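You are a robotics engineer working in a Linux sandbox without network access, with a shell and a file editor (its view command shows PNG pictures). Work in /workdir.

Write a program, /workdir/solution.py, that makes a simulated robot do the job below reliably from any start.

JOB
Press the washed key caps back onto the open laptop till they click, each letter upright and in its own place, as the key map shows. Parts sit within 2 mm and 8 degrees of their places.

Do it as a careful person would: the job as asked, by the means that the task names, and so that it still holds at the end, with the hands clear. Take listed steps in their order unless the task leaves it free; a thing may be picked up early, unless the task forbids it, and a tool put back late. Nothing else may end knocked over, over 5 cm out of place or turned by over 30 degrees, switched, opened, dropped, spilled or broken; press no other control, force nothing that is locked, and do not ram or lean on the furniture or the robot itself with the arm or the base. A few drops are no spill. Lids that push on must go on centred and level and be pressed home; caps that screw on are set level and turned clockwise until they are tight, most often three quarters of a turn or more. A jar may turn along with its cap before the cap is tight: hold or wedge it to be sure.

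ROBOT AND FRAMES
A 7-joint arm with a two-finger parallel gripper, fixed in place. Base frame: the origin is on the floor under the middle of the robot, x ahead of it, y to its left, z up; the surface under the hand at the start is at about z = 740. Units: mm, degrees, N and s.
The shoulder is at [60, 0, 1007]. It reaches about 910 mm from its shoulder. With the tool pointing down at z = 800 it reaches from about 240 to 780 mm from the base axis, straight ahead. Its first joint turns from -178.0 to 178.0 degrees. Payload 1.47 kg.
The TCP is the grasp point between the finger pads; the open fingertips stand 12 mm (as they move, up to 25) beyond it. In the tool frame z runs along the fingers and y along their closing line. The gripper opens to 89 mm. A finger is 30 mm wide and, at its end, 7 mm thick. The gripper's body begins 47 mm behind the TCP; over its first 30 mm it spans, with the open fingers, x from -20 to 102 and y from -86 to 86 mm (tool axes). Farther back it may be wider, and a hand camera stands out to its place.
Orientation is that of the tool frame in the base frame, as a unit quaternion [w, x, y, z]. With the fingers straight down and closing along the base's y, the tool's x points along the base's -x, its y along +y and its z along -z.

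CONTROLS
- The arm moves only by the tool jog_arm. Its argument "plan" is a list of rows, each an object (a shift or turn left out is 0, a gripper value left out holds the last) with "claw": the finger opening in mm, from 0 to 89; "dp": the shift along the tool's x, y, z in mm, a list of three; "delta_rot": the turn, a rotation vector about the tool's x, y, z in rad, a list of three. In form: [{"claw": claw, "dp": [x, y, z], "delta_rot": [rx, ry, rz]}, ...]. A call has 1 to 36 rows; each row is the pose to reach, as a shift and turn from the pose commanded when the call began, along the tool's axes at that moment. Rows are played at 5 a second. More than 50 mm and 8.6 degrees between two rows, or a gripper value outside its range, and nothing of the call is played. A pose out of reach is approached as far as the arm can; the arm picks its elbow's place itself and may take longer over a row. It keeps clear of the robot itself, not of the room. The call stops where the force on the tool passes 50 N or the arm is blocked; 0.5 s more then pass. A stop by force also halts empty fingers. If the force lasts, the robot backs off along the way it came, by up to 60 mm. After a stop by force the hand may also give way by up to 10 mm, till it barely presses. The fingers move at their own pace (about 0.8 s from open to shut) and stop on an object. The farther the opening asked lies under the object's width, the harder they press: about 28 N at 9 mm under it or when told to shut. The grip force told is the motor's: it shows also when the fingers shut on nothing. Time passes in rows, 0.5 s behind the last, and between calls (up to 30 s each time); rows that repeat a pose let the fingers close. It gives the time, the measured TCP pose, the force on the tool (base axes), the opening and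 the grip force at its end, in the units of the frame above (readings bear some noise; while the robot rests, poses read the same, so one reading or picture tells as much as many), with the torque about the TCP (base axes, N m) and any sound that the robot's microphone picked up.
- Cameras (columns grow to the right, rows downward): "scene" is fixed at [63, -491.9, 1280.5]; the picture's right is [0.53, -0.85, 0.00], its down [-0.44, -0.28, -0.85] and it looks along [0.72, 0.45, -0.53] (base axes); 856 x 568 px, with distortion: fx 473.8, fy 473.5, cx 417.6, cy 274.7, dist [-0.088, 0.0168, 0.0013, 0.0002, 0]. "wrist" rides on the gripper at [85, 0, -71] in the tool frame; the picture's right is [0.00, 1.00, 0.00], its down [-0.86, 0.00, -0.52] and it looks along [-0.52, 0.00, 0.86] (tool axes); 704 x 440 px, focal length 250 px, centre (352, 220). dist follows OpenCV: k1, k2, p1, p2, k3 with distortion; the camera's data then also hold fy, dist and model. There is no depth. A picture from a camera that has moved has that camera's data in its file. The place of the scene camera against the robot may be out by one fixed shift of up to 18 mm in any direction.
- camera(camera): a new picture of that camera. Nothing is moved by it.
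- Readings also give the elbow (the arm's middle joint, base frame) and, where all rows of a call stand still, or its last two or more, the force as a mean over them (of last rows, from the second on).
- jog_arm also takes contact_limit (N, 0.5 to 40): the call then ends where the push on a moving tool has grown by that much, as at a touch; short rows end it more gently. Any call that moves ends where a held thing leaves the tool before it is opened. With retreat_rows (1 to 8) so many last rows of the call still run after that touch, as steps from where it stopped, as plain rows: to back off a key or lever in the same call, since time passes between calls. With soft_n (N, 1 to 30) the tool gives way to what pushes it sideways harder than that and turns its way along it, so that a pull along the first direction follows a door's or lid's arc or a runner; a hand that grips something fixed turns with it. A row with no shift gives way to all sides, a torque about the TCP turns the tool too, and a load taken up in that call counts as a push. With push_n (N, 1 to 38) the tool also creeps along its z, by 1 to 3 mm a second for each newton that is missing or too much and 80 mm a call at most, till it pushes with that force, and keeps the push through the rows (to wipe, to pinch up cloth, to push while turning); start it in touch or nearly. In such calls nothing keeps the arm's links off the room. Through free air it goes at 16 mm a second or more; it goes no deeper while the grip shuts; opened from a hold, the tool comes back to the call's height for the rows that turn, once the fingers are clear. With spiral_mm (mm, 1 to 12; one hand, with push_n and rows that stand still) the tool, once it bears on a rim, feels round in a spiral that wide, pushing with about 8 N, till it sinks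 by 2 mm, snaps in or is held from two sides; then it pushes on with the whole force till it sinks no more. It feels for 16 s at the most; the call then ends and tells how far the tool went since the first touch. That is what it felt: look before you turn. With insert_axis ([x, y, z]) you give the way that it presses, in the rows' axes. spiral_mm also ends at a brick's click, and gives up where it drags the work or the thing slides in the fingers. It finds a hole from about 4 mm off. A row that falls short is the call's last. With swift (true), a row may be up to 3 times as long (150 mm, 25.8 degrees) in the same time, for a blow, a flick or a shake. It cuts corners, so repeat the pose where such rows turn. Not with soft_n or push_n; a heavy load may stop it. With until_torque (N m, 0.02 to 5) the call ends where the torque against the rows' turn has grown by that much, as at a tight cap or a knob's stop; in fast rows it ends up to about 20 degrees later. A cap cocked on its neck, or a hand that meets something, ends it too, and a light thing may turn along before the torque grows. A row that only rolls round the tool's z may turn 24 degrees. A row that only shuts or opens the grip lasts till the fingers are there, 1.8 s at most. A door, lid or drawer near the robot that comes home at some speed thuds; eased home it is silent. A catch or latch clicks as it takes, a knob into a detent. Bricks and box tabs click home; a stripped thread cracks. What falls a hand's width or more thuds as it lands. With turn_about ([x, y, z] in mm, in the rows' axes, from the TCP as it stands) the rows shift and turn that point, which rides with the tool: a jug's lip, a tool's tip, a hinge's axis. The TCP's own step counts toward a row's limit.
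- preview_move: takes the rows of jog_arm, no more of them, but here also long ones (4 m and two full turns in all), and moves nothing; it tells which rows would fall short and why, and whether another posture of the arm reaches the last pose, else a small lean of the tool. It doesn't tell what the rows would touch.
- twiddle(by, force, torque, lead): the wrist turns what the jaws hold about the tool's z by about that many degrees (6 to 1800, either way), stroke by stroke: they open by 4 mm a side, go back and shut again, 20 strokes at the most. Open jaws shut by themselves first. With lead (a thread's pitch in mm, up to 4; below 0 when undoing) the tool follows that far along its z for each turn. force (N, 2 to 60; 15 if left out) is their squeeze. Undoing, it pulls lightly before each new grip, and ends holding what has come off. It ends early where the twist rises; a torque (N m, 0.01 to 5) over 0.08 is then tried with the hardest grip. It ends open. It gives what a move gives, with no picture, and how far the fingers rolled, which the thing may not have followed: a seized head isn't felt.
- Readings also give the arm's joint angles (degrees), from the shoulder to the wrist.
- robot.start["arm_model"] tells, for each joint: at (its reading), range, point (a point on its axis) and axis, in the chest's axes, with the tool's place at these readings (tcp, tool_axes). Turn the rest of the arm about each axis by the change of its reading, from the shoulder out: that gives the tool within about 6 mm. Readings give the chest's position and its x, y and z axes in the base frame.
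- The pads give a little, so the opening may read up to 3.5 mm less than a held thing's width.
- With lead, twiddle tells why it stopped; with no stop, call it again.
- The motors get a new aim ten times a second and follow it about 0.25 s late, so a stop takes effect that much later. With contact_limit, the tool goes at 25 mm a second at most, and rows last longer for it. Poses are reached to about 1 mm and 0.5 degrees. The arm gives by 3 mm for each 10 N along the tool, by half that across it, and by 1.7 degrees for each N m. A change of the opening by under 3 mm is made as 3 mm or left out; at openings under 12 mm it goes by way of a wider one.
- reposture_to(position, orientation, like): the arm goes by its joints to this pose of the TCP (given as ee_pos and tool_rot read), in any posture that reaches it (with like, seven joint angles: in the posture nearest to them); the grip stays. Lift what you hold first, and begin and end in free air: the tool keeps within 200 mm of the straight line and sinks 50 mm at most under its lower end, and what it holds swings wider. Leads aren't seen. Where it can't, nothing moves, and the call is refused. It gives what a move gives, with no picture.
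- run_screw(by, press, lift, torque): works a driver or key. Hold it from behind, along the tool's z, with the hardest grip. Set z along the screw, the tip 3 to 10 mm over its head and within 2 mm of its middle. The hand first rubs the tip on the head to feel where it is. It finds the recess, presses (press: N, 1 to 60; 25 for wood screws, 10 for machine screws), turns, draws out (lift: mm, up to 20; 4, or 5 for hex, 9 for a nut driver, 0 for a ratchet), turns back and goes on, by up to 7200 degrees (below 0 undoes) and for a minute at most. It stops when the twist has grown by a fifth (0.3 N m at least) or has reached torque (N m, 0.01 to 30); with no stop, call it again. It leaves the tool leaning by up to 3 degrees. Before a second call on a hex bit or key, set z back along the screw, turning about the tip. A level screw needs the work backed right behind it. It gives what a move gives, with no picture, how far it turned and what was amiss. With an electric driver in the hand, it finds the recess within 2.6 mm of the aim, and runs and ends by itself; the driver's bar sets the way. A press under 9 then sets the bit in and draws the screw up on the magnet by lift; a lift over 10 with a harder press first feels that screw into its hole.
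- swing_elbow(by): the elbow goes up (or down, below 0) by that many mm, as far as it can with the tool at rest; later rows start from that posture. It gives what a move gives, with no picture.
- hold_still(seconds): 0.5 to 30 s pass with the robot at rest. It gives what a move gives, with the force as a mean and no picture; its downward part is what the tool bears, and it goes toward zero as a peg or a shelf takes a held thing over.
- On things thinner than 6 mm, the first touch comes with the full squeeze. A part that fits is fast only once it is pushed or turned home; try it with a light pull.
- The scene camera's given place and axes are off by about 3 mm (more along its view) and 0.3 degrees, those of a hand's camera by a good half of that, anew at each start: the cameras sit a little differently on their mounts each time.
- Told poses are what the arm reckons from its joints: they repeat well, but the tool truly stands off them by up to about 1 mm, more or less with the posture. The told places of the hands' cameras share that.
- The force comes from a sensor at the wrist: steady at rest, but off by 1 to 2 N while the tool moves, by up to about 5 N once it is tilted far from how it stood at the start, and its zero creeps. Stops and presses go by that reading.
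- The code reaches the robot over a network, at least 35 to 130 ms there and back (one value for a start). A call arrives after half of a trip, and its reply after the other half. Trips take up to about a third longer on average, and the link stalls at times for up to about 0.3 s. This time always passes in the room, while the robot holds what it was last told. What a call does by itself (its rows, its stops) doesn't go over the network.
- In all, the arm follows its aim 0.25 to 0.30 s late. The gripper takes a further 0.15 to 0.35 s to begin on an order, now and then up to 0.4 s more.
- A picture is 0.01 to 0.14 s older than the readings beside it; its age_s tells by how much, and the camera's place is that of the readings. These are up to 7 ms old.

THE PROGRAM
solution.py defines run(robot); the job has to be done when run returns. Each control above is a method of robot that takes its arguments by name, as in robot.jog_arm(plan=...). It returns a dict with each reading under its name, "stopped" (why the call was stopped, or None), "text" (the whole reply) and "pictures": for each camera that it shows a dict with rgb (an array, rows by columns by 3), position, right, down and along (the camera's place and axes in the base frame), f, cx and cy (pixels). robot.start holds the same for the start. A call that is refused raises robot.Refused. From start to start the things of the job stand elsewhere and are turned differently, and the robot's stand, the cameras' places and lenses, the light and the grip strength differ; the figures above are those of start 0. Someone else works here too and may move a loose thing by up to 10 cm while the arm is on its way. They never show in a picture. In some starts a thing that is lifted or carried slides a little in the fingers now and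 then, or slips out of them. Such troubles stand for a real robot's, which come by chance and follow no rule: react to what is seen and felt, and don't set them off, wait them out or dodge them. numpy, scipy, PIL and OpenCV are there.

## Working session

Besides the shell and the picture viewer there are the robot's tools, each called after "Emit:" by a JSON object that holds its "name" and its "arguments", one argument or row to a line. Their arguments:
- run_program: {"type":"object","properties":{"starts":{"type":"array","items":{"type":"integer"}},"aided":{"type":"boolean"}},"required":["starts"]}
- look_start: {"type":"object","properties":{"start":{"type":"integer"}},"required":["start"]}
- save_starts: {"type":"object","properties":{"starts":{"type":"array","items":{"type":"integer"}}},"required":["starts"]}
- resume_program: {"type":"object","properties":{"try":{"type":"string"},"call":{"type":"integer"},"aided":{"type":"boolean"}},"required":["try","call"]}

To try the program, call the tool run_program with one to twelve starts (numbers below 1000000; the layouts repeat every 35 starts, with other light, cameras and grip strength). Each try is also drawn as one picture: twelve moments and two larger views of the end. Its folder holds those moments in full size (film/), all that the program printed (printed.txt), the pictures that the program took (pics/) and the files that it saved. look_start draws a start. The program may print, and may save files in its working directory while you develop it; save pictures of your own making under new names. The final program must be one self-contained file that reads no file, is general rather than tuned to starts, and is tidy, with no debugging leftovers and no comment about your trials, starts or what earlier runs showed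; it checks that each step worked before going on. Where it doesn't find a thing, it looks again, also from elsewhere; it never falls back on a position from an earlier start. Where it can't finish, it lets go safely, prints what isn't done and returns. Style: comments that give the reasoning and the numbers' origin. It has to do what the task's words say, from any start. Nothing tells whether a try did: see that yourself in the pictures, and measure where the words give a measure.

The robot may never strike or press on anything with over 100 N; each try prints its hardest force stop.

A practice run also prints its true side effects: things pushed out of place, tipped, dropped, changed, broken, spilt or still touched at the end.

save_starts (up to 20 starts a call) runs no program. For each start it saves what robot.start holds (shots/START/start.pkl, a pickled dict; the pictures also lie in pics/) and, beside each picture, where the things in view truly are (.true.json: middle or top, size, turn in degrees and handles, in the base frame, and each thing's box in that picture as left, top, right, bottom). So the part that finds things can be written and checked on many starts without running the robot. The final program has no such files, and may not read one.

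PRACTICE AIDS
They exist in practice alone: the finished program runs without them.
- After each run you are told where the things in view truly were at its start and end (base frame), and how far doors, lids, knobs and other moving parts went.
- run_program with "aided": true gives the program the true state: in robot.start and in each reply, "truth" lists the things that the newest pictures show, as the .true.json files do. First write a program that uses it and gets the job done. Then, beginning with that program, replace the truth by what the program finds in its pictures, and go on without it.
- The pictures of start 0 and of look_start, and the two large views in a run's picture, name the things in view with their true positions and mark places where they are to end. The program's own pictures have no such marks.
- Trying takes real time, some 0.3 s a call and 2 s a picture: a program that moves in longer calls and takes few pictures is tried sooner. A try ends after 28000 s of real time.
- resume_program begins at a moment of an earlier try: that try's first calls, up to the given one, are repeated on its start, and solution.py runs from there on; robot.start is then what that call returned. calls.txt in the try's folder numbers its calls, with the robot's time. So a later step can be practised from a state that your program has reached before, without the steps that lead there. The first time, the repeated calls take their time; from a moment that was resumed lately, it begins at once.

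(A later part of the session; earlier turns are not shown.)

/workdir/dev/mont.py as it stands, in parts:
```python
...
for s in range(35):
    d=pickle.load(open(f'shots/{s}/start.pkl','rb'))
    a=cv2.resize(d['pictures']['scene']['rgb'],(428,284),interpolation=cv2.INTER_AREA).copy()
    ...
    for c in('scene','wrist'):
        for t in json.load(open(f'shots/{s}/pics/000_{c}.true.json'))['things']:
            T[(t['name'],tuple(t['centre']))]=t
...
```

Emit:
{"name": "run_program", "arguments": {
  "starts": [0]
}}

```text
start 0: the program ran to its end; ended at 52 s after 38 calls; force stops 0; side effects: none; picture: runs/005_start0/film.png
truly, at the start (base frame, mm): key cap middle [506.0, 37.0, 757.0], turned -77.0 degrees; key cap middle [475.0, -9.0, 757.0], turned -77.0 degrees; key cap middle [514.0, 0.0, 757.0], turned -77.0 degrees; key cap middle [601.0, -18.0, 757.0], turned 13.0 degrees; key cap middle [592.0, 19.0, 757.0], turned -77.0 degrees; key cap middle [622.0, 65.0, 757.0], turned -77.0 degrees; key cap middle [583.0, 56.0, 757.0], turned -77.0 degrees; key cap middle [523.0, -37.0, 757.0], turned -77.0 degrees; key cap middle [553.0, 10.0, 757.0], turned 13.0 degrees; key cap middle [544.0, 47.0, 757.0], turned -77.0 degrees; key cap middle [484.0, -46.0, 757.0], turned -77.0 degrees; key cap middle [631.0, 28.0, 757.0], turned -167.0 degrees; key cap middle [467.0, 28.0, 757.0], turned 13.0 degrees; key cap middle [562.0, -27.0, 757.0], turned -167.0 degrees; key cap middle [640.0, -9.0, 757.0], turned -77.0 degrees; kit tray middle [605.0, 260.0, 757.0], turned -90.0 degrees
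truly, at the end (base frame, mm): key cap middle [506.0, 37.0, 757.0], turned -77.0 degrees; key cap middle [475.0, -9.0, 757.0], turned -77.0 degrees; key cap middle [514.0, 0.0, 757.0], turned -77.0 degrees; key cap middle [601.0, -18.0, 757.0], turned 13.0 degrees; key cap middle [592.0, 19.0, 757.0], turned -77.0 degrees; key cap middle [622.0, 65.0, 757.0], turned -77.0 degrees; key cap middle [583.0, 56.0, 757.0], turned -77.0 degrees; key cap middle [523.0, -37.0, 757.0], turned -77.0 degrees; key cap middle [553.0, 10.0, 757.0], turned 13.0 degrees; key cap middle [544.0, 47.0, 757.0], turned -77.0 degrees; key cap middle [484.0, -46.0, 757.0], turned -77.0 degrees; key cap middle [631.0, 28.0, 757.0], turned -167.0 degrees; key cap middle [467.0, 28.0, 757.0], turned 13.0 degrees; key cap middle [562.0, -27.0, 757.0], turned -167.0 degrees; key cap middle [640.0, -9.0, 757.0], turned -77.0 degrees; white drying board middle [553.0, 10.0, 749.0], turned -77.0 degrees
 position: [0.0, -0.1, 1007.0] | chest axes: [[1.0, 0.0, 0.0], [0.0, 1.0, 0.0], [0.0, 0.0, 1.0]] | stopped in row 10: the force on the tool changed by as much as was asked; the commanded pose now lies on the row's line, as far along as the tool got
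clock: 42.1
ee_pos: [440.3, -120.1, 765.2]
tool_rot: [-0.001, 0.002, 1.0, 0.002]
wrist_force: [-0.2, 0.3, 0.3]
mean force: [-0.08, 0.41, 0.47]
moment: [-0.04, 0.02, 0.01]
width: 26.0
gripper_force: 0.1
joint angles: [78.6, -82.4, -91.3, 136.5, -85.5, 83.5, -145.0]
elbow: [53.9, -295.1, 1044.3]
chest position: [0.0, -0.1, 1007.0]
chest axes: [[1.0, 0.0, 0.0], [0.0, 1.0, 0.0], [0.0, 0.0, 1.0]]
go [ 440 -120  790] -> clock: 43.1 | ee_pos: [439.8, -119.3, 790.0] | tool_rot: [0.002, 0.002, 1.0, -0.001] | wrist_force: [0.1, 0.0, -0.1] | moment: [0.01, 0.03, 0.0] | width: 26.0 | gripper_force: 0.0 | joint angles: [78.0, -80.8, -87.6, 136.8, -82.2, 84.9, -145.0] | elbow: [51.0, -293.2, 1055.9] | joints allow a turn about the tool's z of: [360.0, -30.0] | chest position: [0.0, -0.1, 1007.0] | chest axes: [[1.0, 0.0, 0.0], [0.0, 1.0, 0.0], [0.0, 0.0, 1.0]]
go [553  10 860] -> clock: 45.1 | ee_pos: [552.3, 11.3, 860.2] | tool_rot: [0.0, -0.116, 0.993, -0.002] | wrist_force: [0.1, 0.3, 0.0] | moment: [-0.03, 0.03, -0.01] | width: 88.8 | gripper_force: 0.1 | joint angles: [111.6, -75.5, -83.3, 114.5, -74.2, 90.1, -146.3] | elbow: [212.1, -242.9, 1086.1] | joints allow a turn about the tool's z of: [350.0, -30.0] | chest position: [0.0, -0.1, 1007.0] | chest axes: [[1.0, 0.0, 0.0], [0.0, 1.0, 0.0], [0.0, 0.0, 1.0]]
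go [553  60 800] -> clock: 48.3 | ee_pos: [553.2, 60.7, 800.1] | tool_rot: [0.207, 0.6, 0.756, -0.16] | wrist_force: [0.1, 0.3, -0.2] | moment: [-0.05, 0.02, -0.01] | width: 88.8 | gripper_force: 0.0 | joint angles: [135.2, -63.4, -99.7, 115.6, -87.6, 95.1, -35.9] | elbow: [285.0, -151.1, 1129.9] | joints allow a turn about the tool's z of: [210.0, -130.0] | chest position: [0.0, -0.1, 1007.0] | chest axes: [[1.0, 0.0, 0.0], [0.0, 1.0, 0.0], [0.0, 0.0, 1.0]]
go [553  10 860] -> clock: 51.5 | ee_pos: [552.4, 10.6, 859.7] | tool_rot: [0.003, -0.114, 0.993, -0.001] | wrist_force: [0.4, 0.2, -0.1] | moment: [-0.01, 0.06, 0.0] | width: 88.8 | gripper_force: 0.1 | joint angles: [111.1, -74.5, -83.9, 115.0, -73.7, 88.7, -146.3] | elbow: [209.9, -242.8, 1091.1] | joints allow a turn about the tool's z of: [350.0, -30.0] | chest position: [0.0, -0.1, 1007.0] | chest axes: [[1.0, 0.0, 0.0], [0.0, 1.0, 0.0], [0.0, 0.0, 1.0]]
```

```bash
cd /workdir; grep -E "^go|ee_pos|mean force|^width" runs/005_start0/printed.txt | sed -E 's/\| (chest|moment|elbow)[^|]*//g' | cut -c1-330; python3 -c "
import cv2,numpy as np,pickle
r='runs/005_start0/'
L=[pickle.load(open(r+n+'.pkl','rb'))['pictures']['wrist']['rgb'][...,::-1] for n in ['k0','k1','k2','k3','k4','k5','k6','b0']]
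cv2.imwrite('out/a.png',np.vstack([np.hstack(L[i:i+2]) for i in (0,2,4,6)]))
"
```

```text
go [ 480 -100  950] -> clock: 2.6 | ee_pos: [480.0, -100.5, 949.9] | tool_rot: [0.0, 0.0, 1.0, 0.0] | wrist_force: [0.1, 0.1, 0.2] | width: 88.8 | gripper_force: 0.0 | joint angles: [63.9, -21.3, -71.2, 125.6, -22.6, 63.4, -175.5] | joints allow a turn about the tool's z of: [360.0, -30.0] 
go [ 660 -215  830] -> clock: 4.9 | ee_pos: [644.5, -205.2, 839.2] | tool_rot: [-0.158, 0.001, 0.987, 0.0] | wrist_force: [0.1, 1.0, 0.1] | width: 88.8 | gripper_force: 0.1 | joint angles: [136.1, -79.3, -93.9, 48.3, -77.9, 112.4, -175.1] | out of reach, approached as far as the arm can: row 7 (row 7: joint 7 at its end (1 is at
go [ 660 -215  800] -> clock: 6.2 | ee_pos: [645.4, -205.5, 809.5] | tool_rot: [-0.073, 0.002, 0.997, -0.001] | wrist_force: [0.0, 0.3, 0.2] | width: 88.8 | gripper_force: 0.0 | joint angles: [121.7, -82.0, -91.5, 70.5, -80.2, 99.4, -167.2] | joints allow a turn about the tool's z of: [350.0, 0.0] 
go [ 620 -215  800] -> clock: 7.6 | ee_pos: [605.8, -205.6, 808.4] | tool_rot: [0.015, 0.002, 1.0, -0.002] | wrist_force: [0.4, 0.0, 0.0] | width: 88.8 | gripper_force: 0.0 | joint angles: [103.3, -83.4, -88.9, 96.0, -84.1, 88.8, -160.5] | joints allow a turn about the tool's z of: [340.0, -10.0] 
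go [ 620 -215  800] -> clock: 9.8 | ee_pos: [605.6, -205.2, 808.8] | tool_rot: [0.014, 0.384, 0.923, 0.006] | wrist_force: [0.2, 0.3, 0.4] | width: 88.8 | gripper_force: 0.1 | joint angles: [103.2, -83.2, -89.0, 96.0, -83.6, 88.5, -115.6] | joints allow a turn about the tool's z of: [290.0, -60.0] 
go [ 620 -215  800] -> clock: 11.9 | ee_pos: [605.8, -205.7, 808.8] | tool_rot: [0.01, 0.707, 0.707, 0.009] | wrist_force: [0.0, 0.5, -0.3] | width: 88.8 | gripper_force: 0.0 | joint angles: [103.4, -81.8, -90.2, 95.8, -82.5, 87.6, -70.9] | joints allow a turn about the tool's z of: [250.0, -100.0] 
go [ 620 -260  800] -> clock: 13.2 | ee_pos: [605.4, -250.6, 808.8] | tool_rot: [0.009, 0.706, 0.708, 0.009] | wrist_force: [-0.2, 0.5, 0.0] | width: 88.8 | gripper_force: 0.1 | joint angles: [102.4, -81.7, -90.9, 91.0, -82.1, 87.5, -76.8] | joints allow a turn about the tool's z of: [250.0, -90.0] 
go [ 620 -190  795] -> clock: 14.8 | ee_pos: [605.7, -180.9, 803.8] | tool_rot: [0.194, 0.686, 0.68, -0.172] | wrist_force: [-0.2, 0.1, -0.2] | width: 88.8 | gripper_force: 0.0 | joint angles: [113.8, -70.4, -99.2, 105.3, -98.1, 93.2, -51.8] | joints allow a turn about the tool's z of: [230.0, -120.0] 
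go [ 600 -190  880] -> clock: 18.3 | ee_pos: [583.5, -180.4, 888.1] | tool_rot: [0.013, 0.001, 1.0, 0.001] | wrist_force: [0.0, -0.4, -0.4] | width: 88.8 | gripper_force: 0.0 | joint angles: [100.7, -75.9, -82.6, 99.9, -75.3, 93.3, -157.8] | joints allow a turn about the tool's z of: [360.0, -10.0] 
go [ 440 -120  790] -> clock: 20.9 | ee_pos: [426.0, -110.3, 793.2] | tool_rot: [0.016, 0.002, 1.0, -0.002] | wrist_force: [0.3, -0.1, 0.0] | mean force: [0.01, 0.03, -0.13] | width: 0.0 | gripper_force: 19.7 | joint angles: [74.9, -82.7, -86.2, 141.2, -83.6, 85.4, -143.7] | joints allow a turn about the tool's z of: [320.0, -30
go [ 440 -120  772] -> clock: 21.9 | ee_pos: [426.3, -110.4, 775.3] | tool_rot: [0.016, 0.002, 1.0, -0.002] | wrist_force: [0.3, -0.1, -0.1] | width: 0.0 | gripper_force: 20.4 | joint angles: [75.1, -83.0, -89.2, 141.3, -86.2, 83.7, -143.5] | joints allow a turn about the tool's z of: [320.0, -30.0] 
go [ 440 -120  750] -> clock: 25.3 | ee_pos: [427.0, -110.3, 764.9] | tool_rot: [0.015, 0.002, 1.0, -0.002] | wrist_force: [0.1, 0.4, 0.0] | width: 0.0 | gripper_force: 19.3 | joint angles: [75.5, -83.1, -91.1, 141.2, -87.7, 82.7, -143.3] | joints allow a turn about the tool's z of: [320.0, -30.0] | stopped in row 14: the force 
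ee_pos: [427.0, -110.3, 764.9]
mean force: [0.16, 0.3, 0.13]
width: 0.0
go [ 440 -120  790] -> clock: 27.3 | ee_pos: [440.0, -119.4, 790.2] | tool_rot: [0.0, -0.003, 1.0, 0.002] | wrist_force: [0.1, 0.3, 0.1] | width: 0.0 | gripper_force: 19.6 | joint angles: [78.2, -81.4, -87.4, 136.4, -82.0, 85.4, -145.8] | joints allow a turn about the tool's z of: [360.0, -30.0] 
go [ 440 -120  790] -> clock: 29.7 | ee_pos: [440.0, -119.4, 790.1] | tool_rot: [0.0, -0.003, 1.0, 0.002] | wrist_force: [-0.1, 0.1, 0.0] | mean force: [0.15, 0.31, 0.17] | width: 16.0 | gripper_force: 0.0 | joint angles: [78.2, -81.4, -87.4, 136.4, -82.0, 85.4, -145.8] | joints allow a turn about the tool's z of: [360.0, -30.0]
go [ 440 -120  772] -> clock: 30.8 | ee_pos: [440.2, -119.9, 771.9] | tool_rot: [-0.001, -0.003, 1.0, 0.002] | wrist_force: [0.3, 0.4, 0.1] | width: 16.0 | gripper_force: 0.0 | joint angles: [78.5, -81.8, -90.4, 136.5, -84.4, 83.7, -145.7] | joints allow a turn about the tool's z of: [320.0, -30.0] 
go [ 440 -120  750] -> clock: 33.1 | ee_pos: [439.7, -120.0, 765.5] | tool_rot: [-0.001, -0.003, 1.0, 0.002] | wrist_force: [-0.3, 0.5, 0.4] | width: 16.0 | gripper_force: 0.1 | joint angles: [78.5, -82.6, -91.2, 136.6, -85.6, 83.7, -145.5] | joints allow a turn about the tool's z of: [320.0, -30.0] | stopped in row 9: the force
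ee_pos: [439.9, -120.1, 765.5]
mean force: [-0.07, 0.54, 0.03]
width: 16.0
go [ 440 -120  790] -> clock: 35.2 | ee_pos: [440.0, -119.7, 789.4] | tool_rot: [-0.001, 0.002, 1.0, 0.002] | wrist_force: [-0.1, 0.4, 0.4] | width: 16.0 | gripper_force: 0.0 | joint angles: [78.1, -81.2, -87.6, 136.5, -82.0, 85.1, -145.4] | joints allow a turn about the tool's z of: [360.0, -30.0] 
go [ 440 -120  790] -> clock: 37.4 | ee_pos: [440.0, -119.6, 789.4] | tool_rot: [-0.001, 0.002, 1.0, 0.002] | wrist_force: [0.1, 0.3, 0.2] | mean force: [-0.02, 0.17, 0.16] | width: 26.0 | gripper_force: 0.1 | joint angles: [78.1, -81.2, -87.6, 136.5, -82.0, 85.2, -145.4] | joints allow a turn about the tool's z of: [360.0, -30.
go [ 440 -120  772] -> clock: 38.5 | ee_pos: [440.5, -120.1, 772.1] | tool_rot: [-0.001, 0.002, 1.0, 0.002] | wrist_force: [0.1, -0.1, 0.1] | width: 26.0 | gripper_force: 0.0 | joint angles: [78.5, -81.6, -90.4, 136.5, -84.3, 83.5, -145.2] | joints allow a turn about the tool's z of: [320.0, -30.0] 
go [ 440 -120  750] -> clock: 41.0 | ee_pos: [440.3, -120.1, 765.2] | tool_rot: [-0.001, 0.002, 1.0, 0.002] | wrist_force: [0.0, 0.7, 0.8] | width: 26.0 | gripper_force: 0.0 | joint angles: [78.6, -82.4, -91.3, 136.5, -85.5, 83.5, -145.0] | joints allow a turn about the tool's z of: [320.0, -30.0] | stopped in row 10: the force 
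ee_pos: [440.3, -120.1, 765.2]
mean force: [-0.08, 0.41, 0.47]
width: 26.0
go [ 440 -120  790] -> clock: 43.1 | ee_pos: [439.8, -119.3, 790.0] | tool_rot: [0.002, 0.002, 1.0, -0.001] | wrist_force: [0.1, 0.0, -0.1] | width: 26.0 | gripper_force: 0.0 | joint angles: [78.0, -80.8, -87.6, 136.8, -82.2, 84.9, -145.0] | joints allow a turn about the tool's z of: [360.0, -30.0] 
go [553  10 860] -> clock: 45.1 | ee_pos: [552.3, 11.3, 860.2] | tool_rot: [0.0, -0.116, 0.993, -0.002] | wrist_force: [0.1, 0.3, 0.0] | width: 88.8 | gripper_force: 0.1 | joint angles: [111.6, -75.5, -83.3, 114.5, -74.2, 90.1, -146.3] | joints allow a turn about the tool's z of: [350.0, -30.0] 
go [553  60 800] -> clock: 48.3 | ee_pos: [553.2, 60.7, 800.1] | tool_rot: [0.207, 0.6, 0.756, -0.16] | wrist_force: [0.1, 0.3, -0.2] | width: 88.8 | gripper_force: 0.0 | joint angles: [135.2, -63.4, -99.7, 115.6, -87.6, 95.1, -35.9] | joints allow a turn about the tool's z of: [210.0, -130.0] 
go [553  10 860] -> clock: 51.5 | ee_pos: [552.4, 10.6, 859.7] | tool_rot: [0.003, -0.114, 0.993, -0.001] | wrist_force: [0.4, 0.2, -0.1] | width: 88.8 | gripper_force: 0.1 | joint angles: [111.1, -74.5, -83.9, 115.0, -73.7, 88.7, -146.3] | joints allow a turn about the tool's z of: [350.0, -30.0] 
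```

View /workdir/out/a.png

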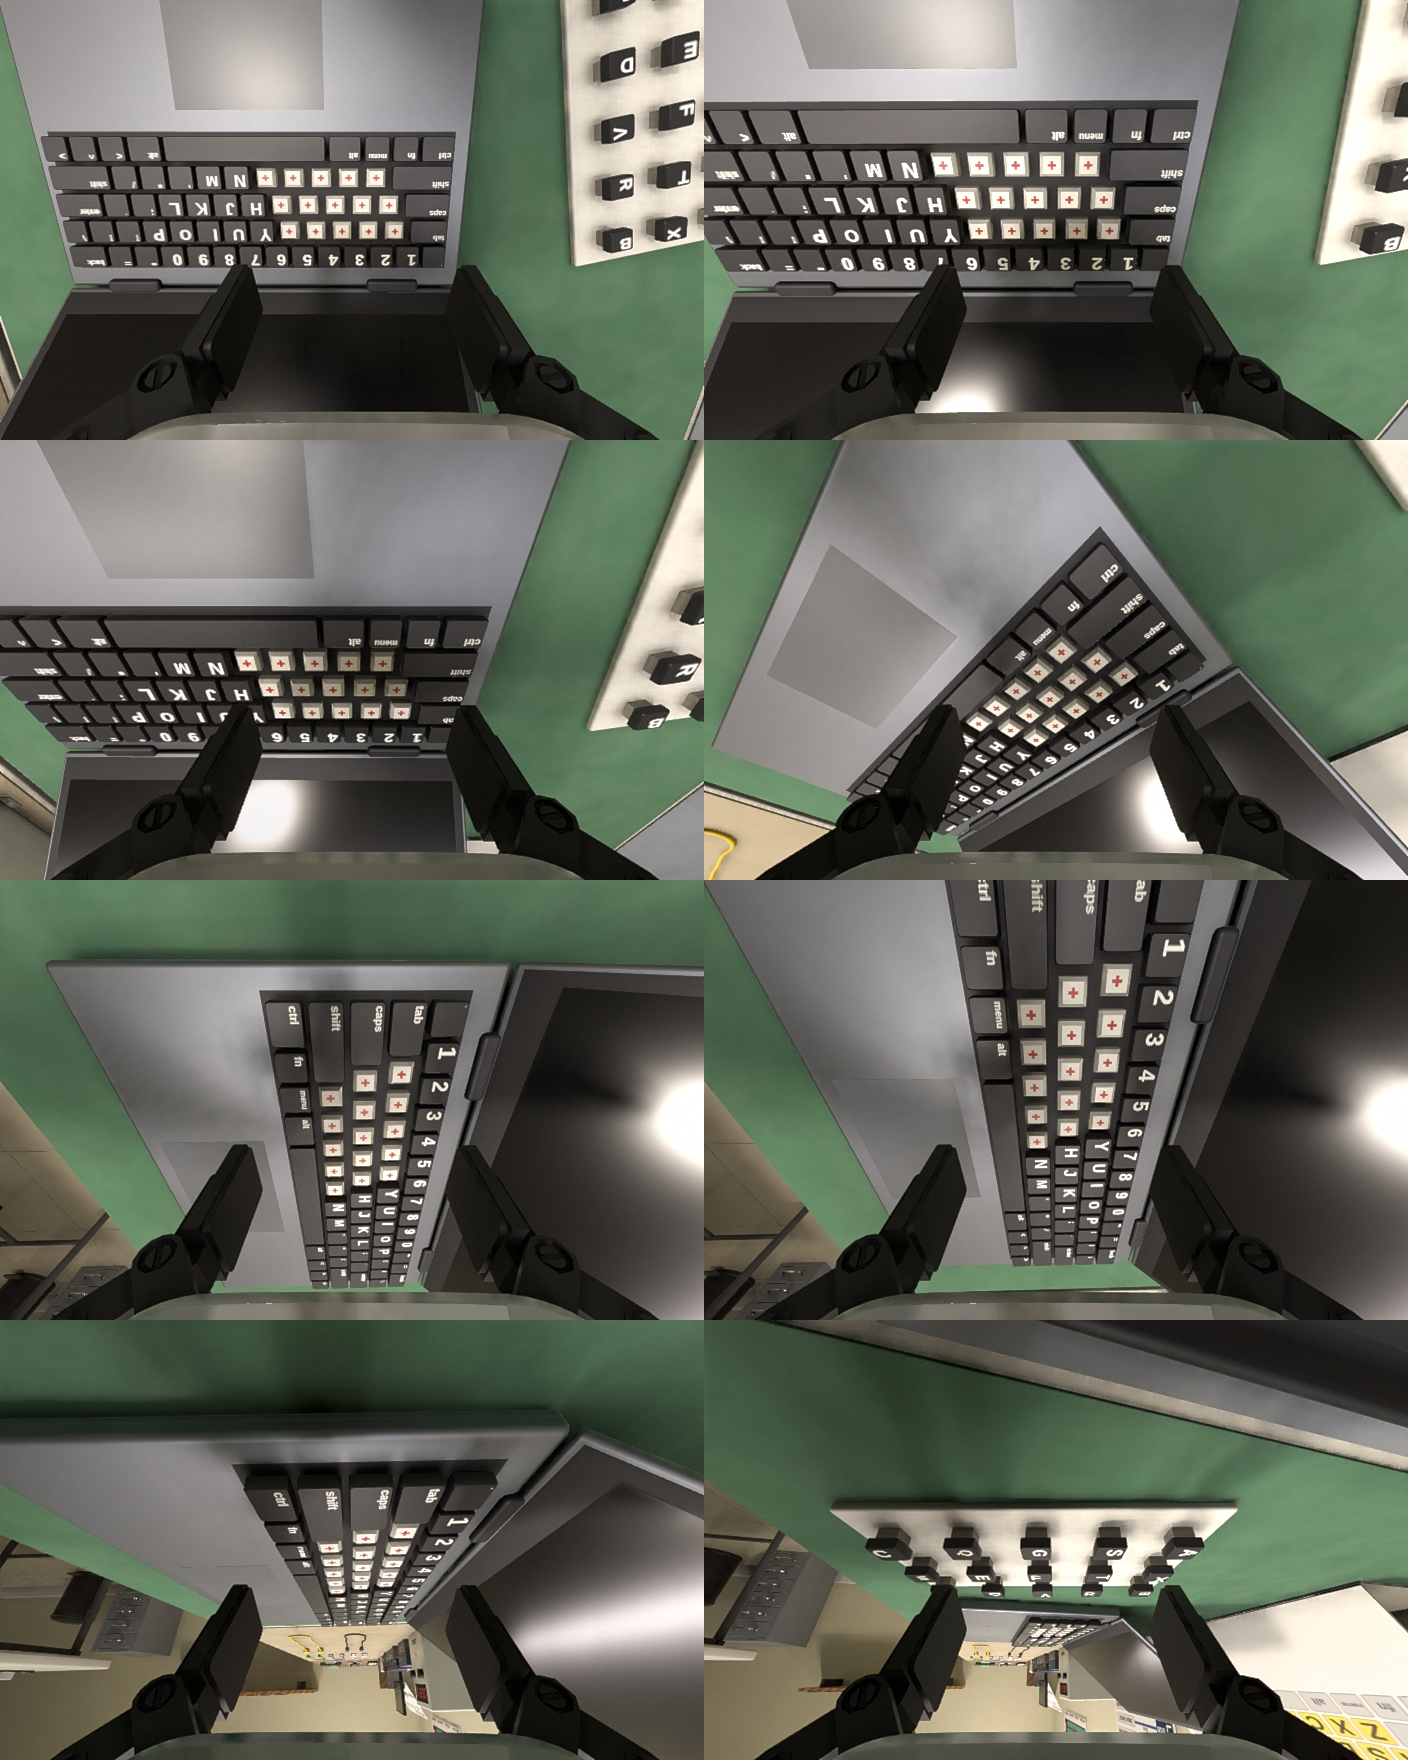

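```bash
cd /workdir; cat > dev/vis.py <<'E'
import cv2,numpy as np,pickle
def load(p):
    d=pickle.load(open(p,'rb')); return d['pictures'].get('wrist',d['pictures'].get('scene')),d.get('arm')
def proj(c,P):
    d=np.asarray(P,float)-c['position']; z=d@c['along']
    return np.stack([c['cx']+c['f']*(d@c['right'])/z,c['cy']+c['f']*(d@c['down'])/z],-1)
def ray(c,uv):
    uv=np.asarray(uv,float)
    return c['along']+(uv[...,:1]-c['cx'])/c['f']*c['right']+(uv[...,1:]-c['cy'])/c['f']*c['down']
def onz(c,uv,z):
    r=ray(c,uv); return c['position']+r*((z-c['position'][2])/r[...,2:])
def rect(c,ctr,z,half,s,yaw=0):
    n=[int(2*h*s) for h in half]
    u,v=np.meshgrid((np.arange(n[0])+.5)/s-half[0],(np.arange(n[1])+.5)/s-half[1])
    a=np.radians(yaw); fw=np.array([np.cos(a),np.sin(a)]); rt=np.array([np.sin(a),-np.cos(a)])
    XY=np.array(ctr)+u[...,None]*rt-v[...,None]*fw
    P=np.dstack([XY,np.full(u.shape,z)]); m=proj(c,P).astype(np.float32)
    return cv2.remap(c['rgb'],m[...,0],m[...,1],cv2.INTER_CUBIC)
E
cat > dev/t1.py <<'E'
import sys; sys.path.insert(0,'dev')
from vis import *
from scipy import ndimage as ni
from scipy.optimize import least_squares
C=[load(f'runs/005_start0/k{i}.pkl')[0] for i in range(6)]
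obs=[]
for c in C:
    im=c['rgb'].astype(float); red=im[...,0]-(im[...,1]+im[...,2])/2
    lab,n=ni.label(red>40); pts=[]
    for i in range(1,n+1):
        m=ni.binary_dilation(lab==i,iterations=2); w=np.clip(red-20,0,None)*m
        y,x=ni.center_of_mass(w); P=onz(c,[x,y],762)
        if 560<P[0]<700 and -300<P[1]<-140: pts.append([x,y])
    obs.append(np.array(pts)); print(len(pts),c['position'])
ref=onz(C[1],obs[1],762)
ref=ref[np.lexsort((-ref[:,1],-np.round((ref[:,0]-ref[:,0].min())/19)))]
O=[]
for c,o in zip(C,obs):
    P=onz(c,o,762); O.append(o[np.argmin(np.linalg.norm(ref[:,None]-P[None],axis=2),1)])
for off in (0,0.5):
  X=[]
  for k in range(15):
    r=least_squares(lambda p:np.concatenate([proj(c,p)-o[k]-off for c,o in zip(C,O)]),ref[k]); X.append(r.x)
    if off: print(r.x.round(2),np.sqrt(np.mean(r.fun**2)).round(2))
  X=np.array(X); print(X.mean(0))
z=X[:,2].mean()
L=[rect(c,X.mean(0)[:2],z,(80,50),5) for c in C[:6]]
cv2.imwrite('out/a.png',np.vstack([np.hstack(L[i:i+2]) for i in (0,2,4)])[...,::-1])
E
python3 dev/t1.py
```

```text
15 [ 585.6 -205.6  932.7]
15 [ 572.1 -205.1  891.6]
15 [ 518.8 -205.6  876. ]
15 [ 543.4 -145.2  877.5]
15 [ 604.1 -120.7  879. ]
15 [ 603.8 -165.7  879. ]
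[ 613.70364792 -219.26380644  762.26264452]
[ 632.44 -175.96  762.99] 1.39
[ 632.42 -194.38  763.02] 1.27
[ 632.38 -212.87  763.05] 1.15
[ 632.41 -231.31  762.95] 1.07
[ 632.4  -249.9   762.85] 1.02
[ 613.92 -180.53  762.88] 1.43
[ 613.86 -199.    762.9 ] 1.26
[ 613.88 -217.47  762.84] 1.17
[ 613.83 -235.96  762.84] 1.08
[ 613.83 -254.48  762.78] 1.02
[ 595.32 -189.68  762.88] 1.38
[ 595.32 -208.21  762.74] 1.27
[ 595.29 -226.73  762.71] 1.19
[ 595.28 -245.24  762.65] 1.12
[ 595.25 -263.82  762.6 ] 1.04
[ 613.85623548 -219.03607344  762.84510274]
```

View /workdir/out/a.png

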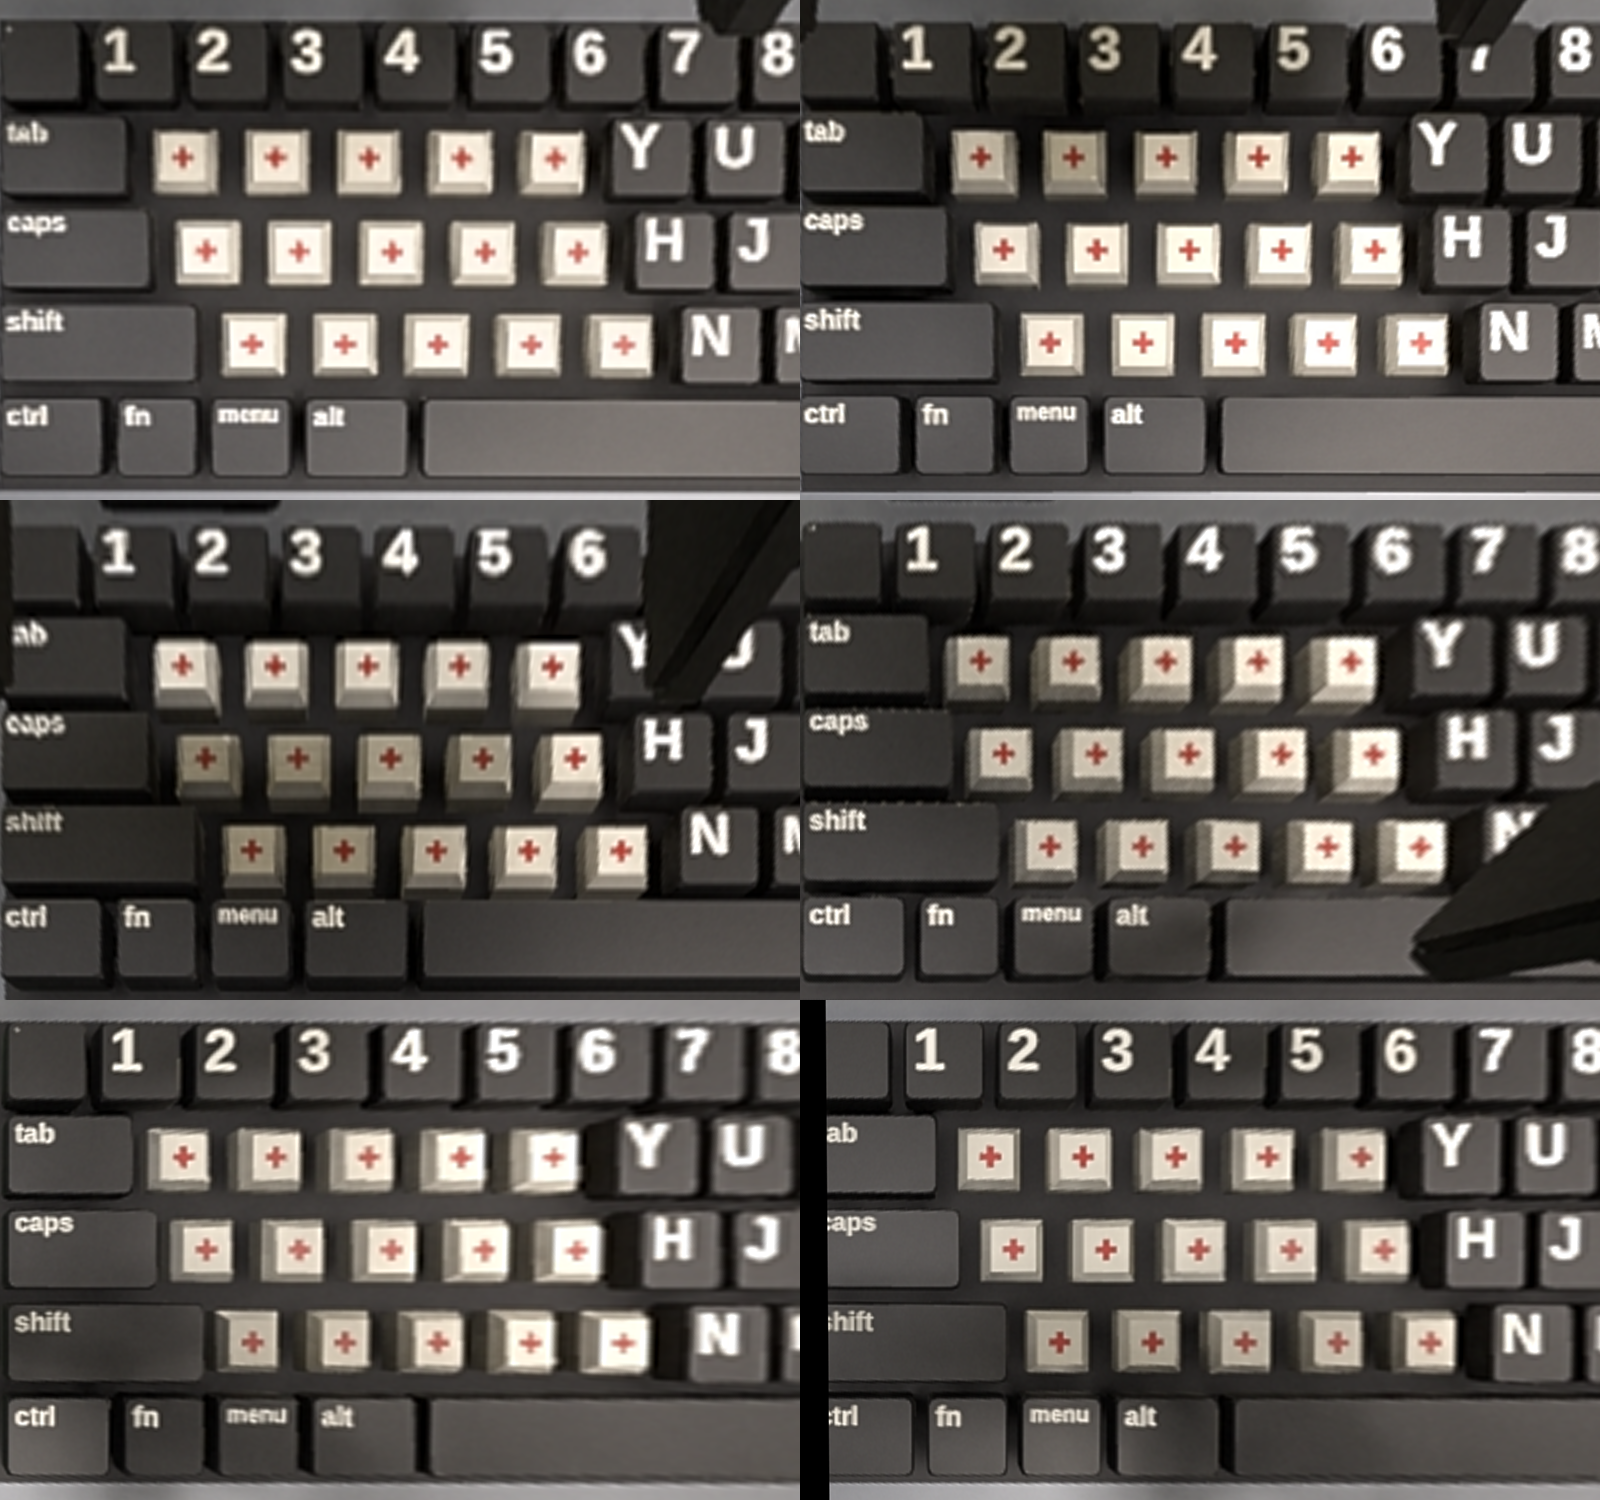

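```bash
cd /workdir; cat > dev/t2.py <<'E'
import pickle,json,numpy as np,collections,sys
sys.path.insert(0,'dev')
from vis import *
from scipy import ndimage as ni
for s in range(35):
    d=pickle.load(open(f'shots/{s}/start.pkl','rb'))
    T={}
    for c in('scene','wrist'):
        for t in json.load(open(f'shots/{s}/pics/000_{c}.true.json'))['things']:
            T[(t['name'],tuple(t['centre']))]=t
    caps=[t for t in T.values() if t['name']=='key cap']
    P=np.array([c['centre'] for c in caps]); sh=np.array(d['chest position'])+np.array(d['chest axes']).T@np.array(d['arm_model']['point'][0])
    r=np.linalg.norm(P[:,:2]-sh[:2],axis=1)
    print(s,sh.round(),'rmax %.0f n>705: %d'%(r.max(),(r>705).sum()),dict(collections.Counter(c['yaw'] for c in caps)),d['joint angles'])
ims=[]
for s in range(35):
    d=pickle.load(open(f'shots/{s}/start.pkl','rb'))
    a=rect(d['pictures']['wrist'],(650,0),760,(500,300),0.4).copy()
    for x in range(400,1000,100): cv2.line(a,(0,int((950-x)*.4)),(8,int((950-x)*.4)),(255,0,0))
    cv2.circle(a,(200,int((950-60)*.4)),int(720*.4),(255,0,0))
    cv2.putText(a,str(s),(5,25),0,0.8,(255,0,0),2); ims.append(a)
ims.append(ims[0]*0)
cv2.imwrite('out/a.jpg',np.vstack([np.hstack(ims[i*4:i*4+4]) for i in range(9)])[...,::-1])
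E
python3 dev/t2.py
```

```text
0 [  60.   -0. 1007.] rmax 580 n>705: 0 {-77.0: 10, 13.0: 3, -167.0: 2} [54.7, -14.3, -20.9, 119.6, -5.2, 73.8, -144.1]
1 [  60.    0. 1007.] rmax 646 n>705: 0 {-96.0: 10, -6.0: 3, 174.0: 2} [78.1, -41.6, -58.0, 110.0, -34.4, 94.3, -154.8]
2 [  60.    0. 1007.] rmax 590 n>705: 0 {-76.0: 10, 14.0: 3, -166.0: 2} [70.2, -22.5, -36.9, 118.3, -13.4, 80.3, -142.3]
3 [  60.   -0. 1007.] rmax 544 n>705: 0 {-92.0: 10, -2.0: 3, 178.0: 2} [-37.2, -14.0, 12.0, 111.3, 2.9, 82.4, 154.1]
4 [  60.   -0. 1007.] rmax 618 n>705: 0 {-100.0: 10, -10.0: 3, 170.0: 2} [43.5, -16.4, 0.8, 126.7, 0.2, 69.7, -135.9]
5 [  60.   -0. 1007.] rmax 550 n>705: 0 {-82.0: 10, 8.0: 3, -172.0: 2} [39.8, -10.7, -0.8, 113.6, 0.0, 77.2, -140.8]
6 [  60.   -0. 1007.] rmax 708 n>705: 1 {-98.0: 10, -8.0: 3, 172.0: 2} [-35.4, -22.1, 19.2, 127.4, 7.4, 73.6, 160.3]
7 [  60.    0. 1007.] rmax 740 n>705: 3 {-92.0: 10, -2.0: 3, 178.0: 2} [78.0, -46.2, -42.9, 120.0, -29.6, 96.5, -138.3]
8 [  60.    0. 1007.] rmax 755 n>705: 4 {-114.0: 10, -24.0: 3, 156.0: 2} [-38.8, -2.8, 1.0, 99.6, 0.1, 83.1, 142.2]
9 [  60.   -0. 1007.] rmax 652 n>705: 0 {-96.0: 10, -6.0: 3, 174.0: 2} [52.6, -20.3, 0.5, 123.9, 0.2, 76.4, -126.9]
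10 [  60.   -0. 1007.] rmax 728 n>705: 3 {-93.0: 10, -3.0: 3, 177.0: 2} [85.1, -40.5, -64.1, 120.0, -36.1, 82.2, -146.7]
11 [  60.   -0. 1007.] rmax 705 n>705: 1 {-110.0: 10, -20.0: 3, 160.0: 2} [-44.9, -15.3, 22.2, 121.3, 6.0, 73.0, 154.8]
12 [  60.   -0. 1007.] rmax 712 n>705: 1 {-102.0: 10, -12.0: 3, 168.0: 2} [-35.4, -5.8, -2.3, 103.0, -0.2, 82.9, 142.3]
13 [  60.    0. 1007.] rmax 539 n>705: 0 {-81.0: 10, 9.0: 3, -171.0: 2} [64.7, -29.1, -30.1, 130.2, -14.6, 75.9, -138.6]
14 [  60.   -0. 1007.] rmax 679 n>705: 0 {-105.0: 10, -15.0: 3, 165.0: 2} [88.7, -39.0, -64.4, 123.0, -35.4, 78.7, -141.7]
15 [  60.   -0. 1007.] rmax 583 n>705: 0 {-107.0: 10, -17.0: 3, 163.0: 2} [54.5, 0.6, 1.9, 96.2, 0.0, 83.3, -123.5]
16 [  60.   -0. 1007.] rmax 716 n>705: 3 {-82.0: 10, 8.0: 3, -172.0: 2} [42.9, 2.1, 1.6, 104.9, -0.1, 73.0, -135.5]
17 [  60.    0. 1007.] rmax 700 n>705: 0 {-86.0: 10, 4.0: 3, -176.0: 2} [79.9, -44.0, -61.8, 116.8, -37.9, 88.2, -152.0]
18 [  60.    0. 1007.] rmax 687 n>705: 0 {-83.0: 10, 7.0: 3, -173.0: 2} [-45.2, -27.2, -0.8, 123.9, -0.3, 83.3, 134.1]
19 [  60.   -0. 1007.] rmax 683 n>705: 0 {-86.0: 10, 4.0: 3, -176.0: 2} [-43.5, -15.3, 21.9, 111.2, 5.8, 83.1, 157.0]
20 [  60.    0. 1007.] rmax 633 n>705: 0 {-83.0: 10, 7.0: 3, -173.0: 2} [79.3, -46.5, -43.7, 123.9, -30.1, 93.0, -135.8]
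21 [  60.   -0. 1007.] rmax 702 n>705: 0 {-55.0: 10, 35.0: 3, -145.0: 2} [45.9, -1.6, 0.8, 99.3, 0.0, 82.4, -133.3]
22 [  60.    0. 1007.] rmax 665 n>705: 0 {-104.0: 10, -14.0: 3, 166.0: 2} [-99.9, -51.4, 53.0, 122.3, 38.7, 93.7, 122.7]
23 [  60.   -0. 1007.] rmax 722 n>705: 2 {-71.0: 10, 19.0: 3, -161.0: 2} [-97.8, -55.2, 51.0, 123.3, 40.0, 96.8, 123.1]
24 [  60.   -0. 1007.] rmax 763 n>705: 6 {-104.0: 10, -14.0: 3, 166.0: 2} [50.2, -18.8, -36.3, 119.9, -11.3, 75.7, -161.7]
25 [  60.    0. 1007.] rmax 637 n>705: 0 {-91.0: 10, -1.0: 3, 179.0: 2} [31.3, 1.2, 4.4, 107.4, 0.0, 71.3, -144.2]
26 [  60.    0. 1007.] rmax 674 n>705: 0 {-78.0: 10, 12.0: 3, -168.0: 2} [51.2, 2.2, 2.1, 99.3, -0.1, 78.5, -126.6]
27 [  60.   -0. 1007.] rmax 599 n>705: 0 {-89.0: 10, 1.0: 3, -179.0: 2} [67.1, -19.4, -31.1, 118.5, -10.0, 78.4, -140.6]
28 [  60.   -0. 1007.] rmax 634 n>705: 0 {-117.0: 10, -27.0: 3, 153.0: 2} [-37.5, -21.1, 10.4, 116.8, 3.8, 84.0, 151.8]
29 [  60.    0. 1007.] rmax 599 n>705: 0 {-77.0: 10, 13.0: 3, -167.0: 2} [-32.2, 1.2, -2.9, 107.8, 0.1, 70.9, 144.8]
30 [  60.    0. 1007.] rmax 744 n>705: 3 {-83.0: 10, 7.0: 3, -173.0: 2} [37.0, 1.9, 2.9, 108.2, -0.1, 69.9, -140.1]
31 [  60.   -0. 1007.] rmax 702 n>705: 0 {-88.0: 10, 2.0: 3, -178.0: 2} [70.3, -19.6, -37.3, 121.2, -12.1, 74.9, -142.1]
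32 [  60.   -0. 1007.] rmax 602 n>705: 0 {-88.0: 10, 2.0: 3, -178.0: 2} [57.6, -15.4, 2.9, 127.7, 1.0, 67.6, -119.9]
33 [  60.    0. 1007.] rmax 661 n>705: 0 {-103.0: 10, -13.0: 3, 167.0: 2} [65.2, -16.1, -30.9, 115.8, -8.4, 78.2, -143.0]
34 [  60.   -0. 1007.] rmax 708 n>705: 1 {-96.0: 10, -6.0: 3, 174.0: 2} [53.2, -16.0, -16.9, 112.8, -4.7, 82.6, -142.5]
```

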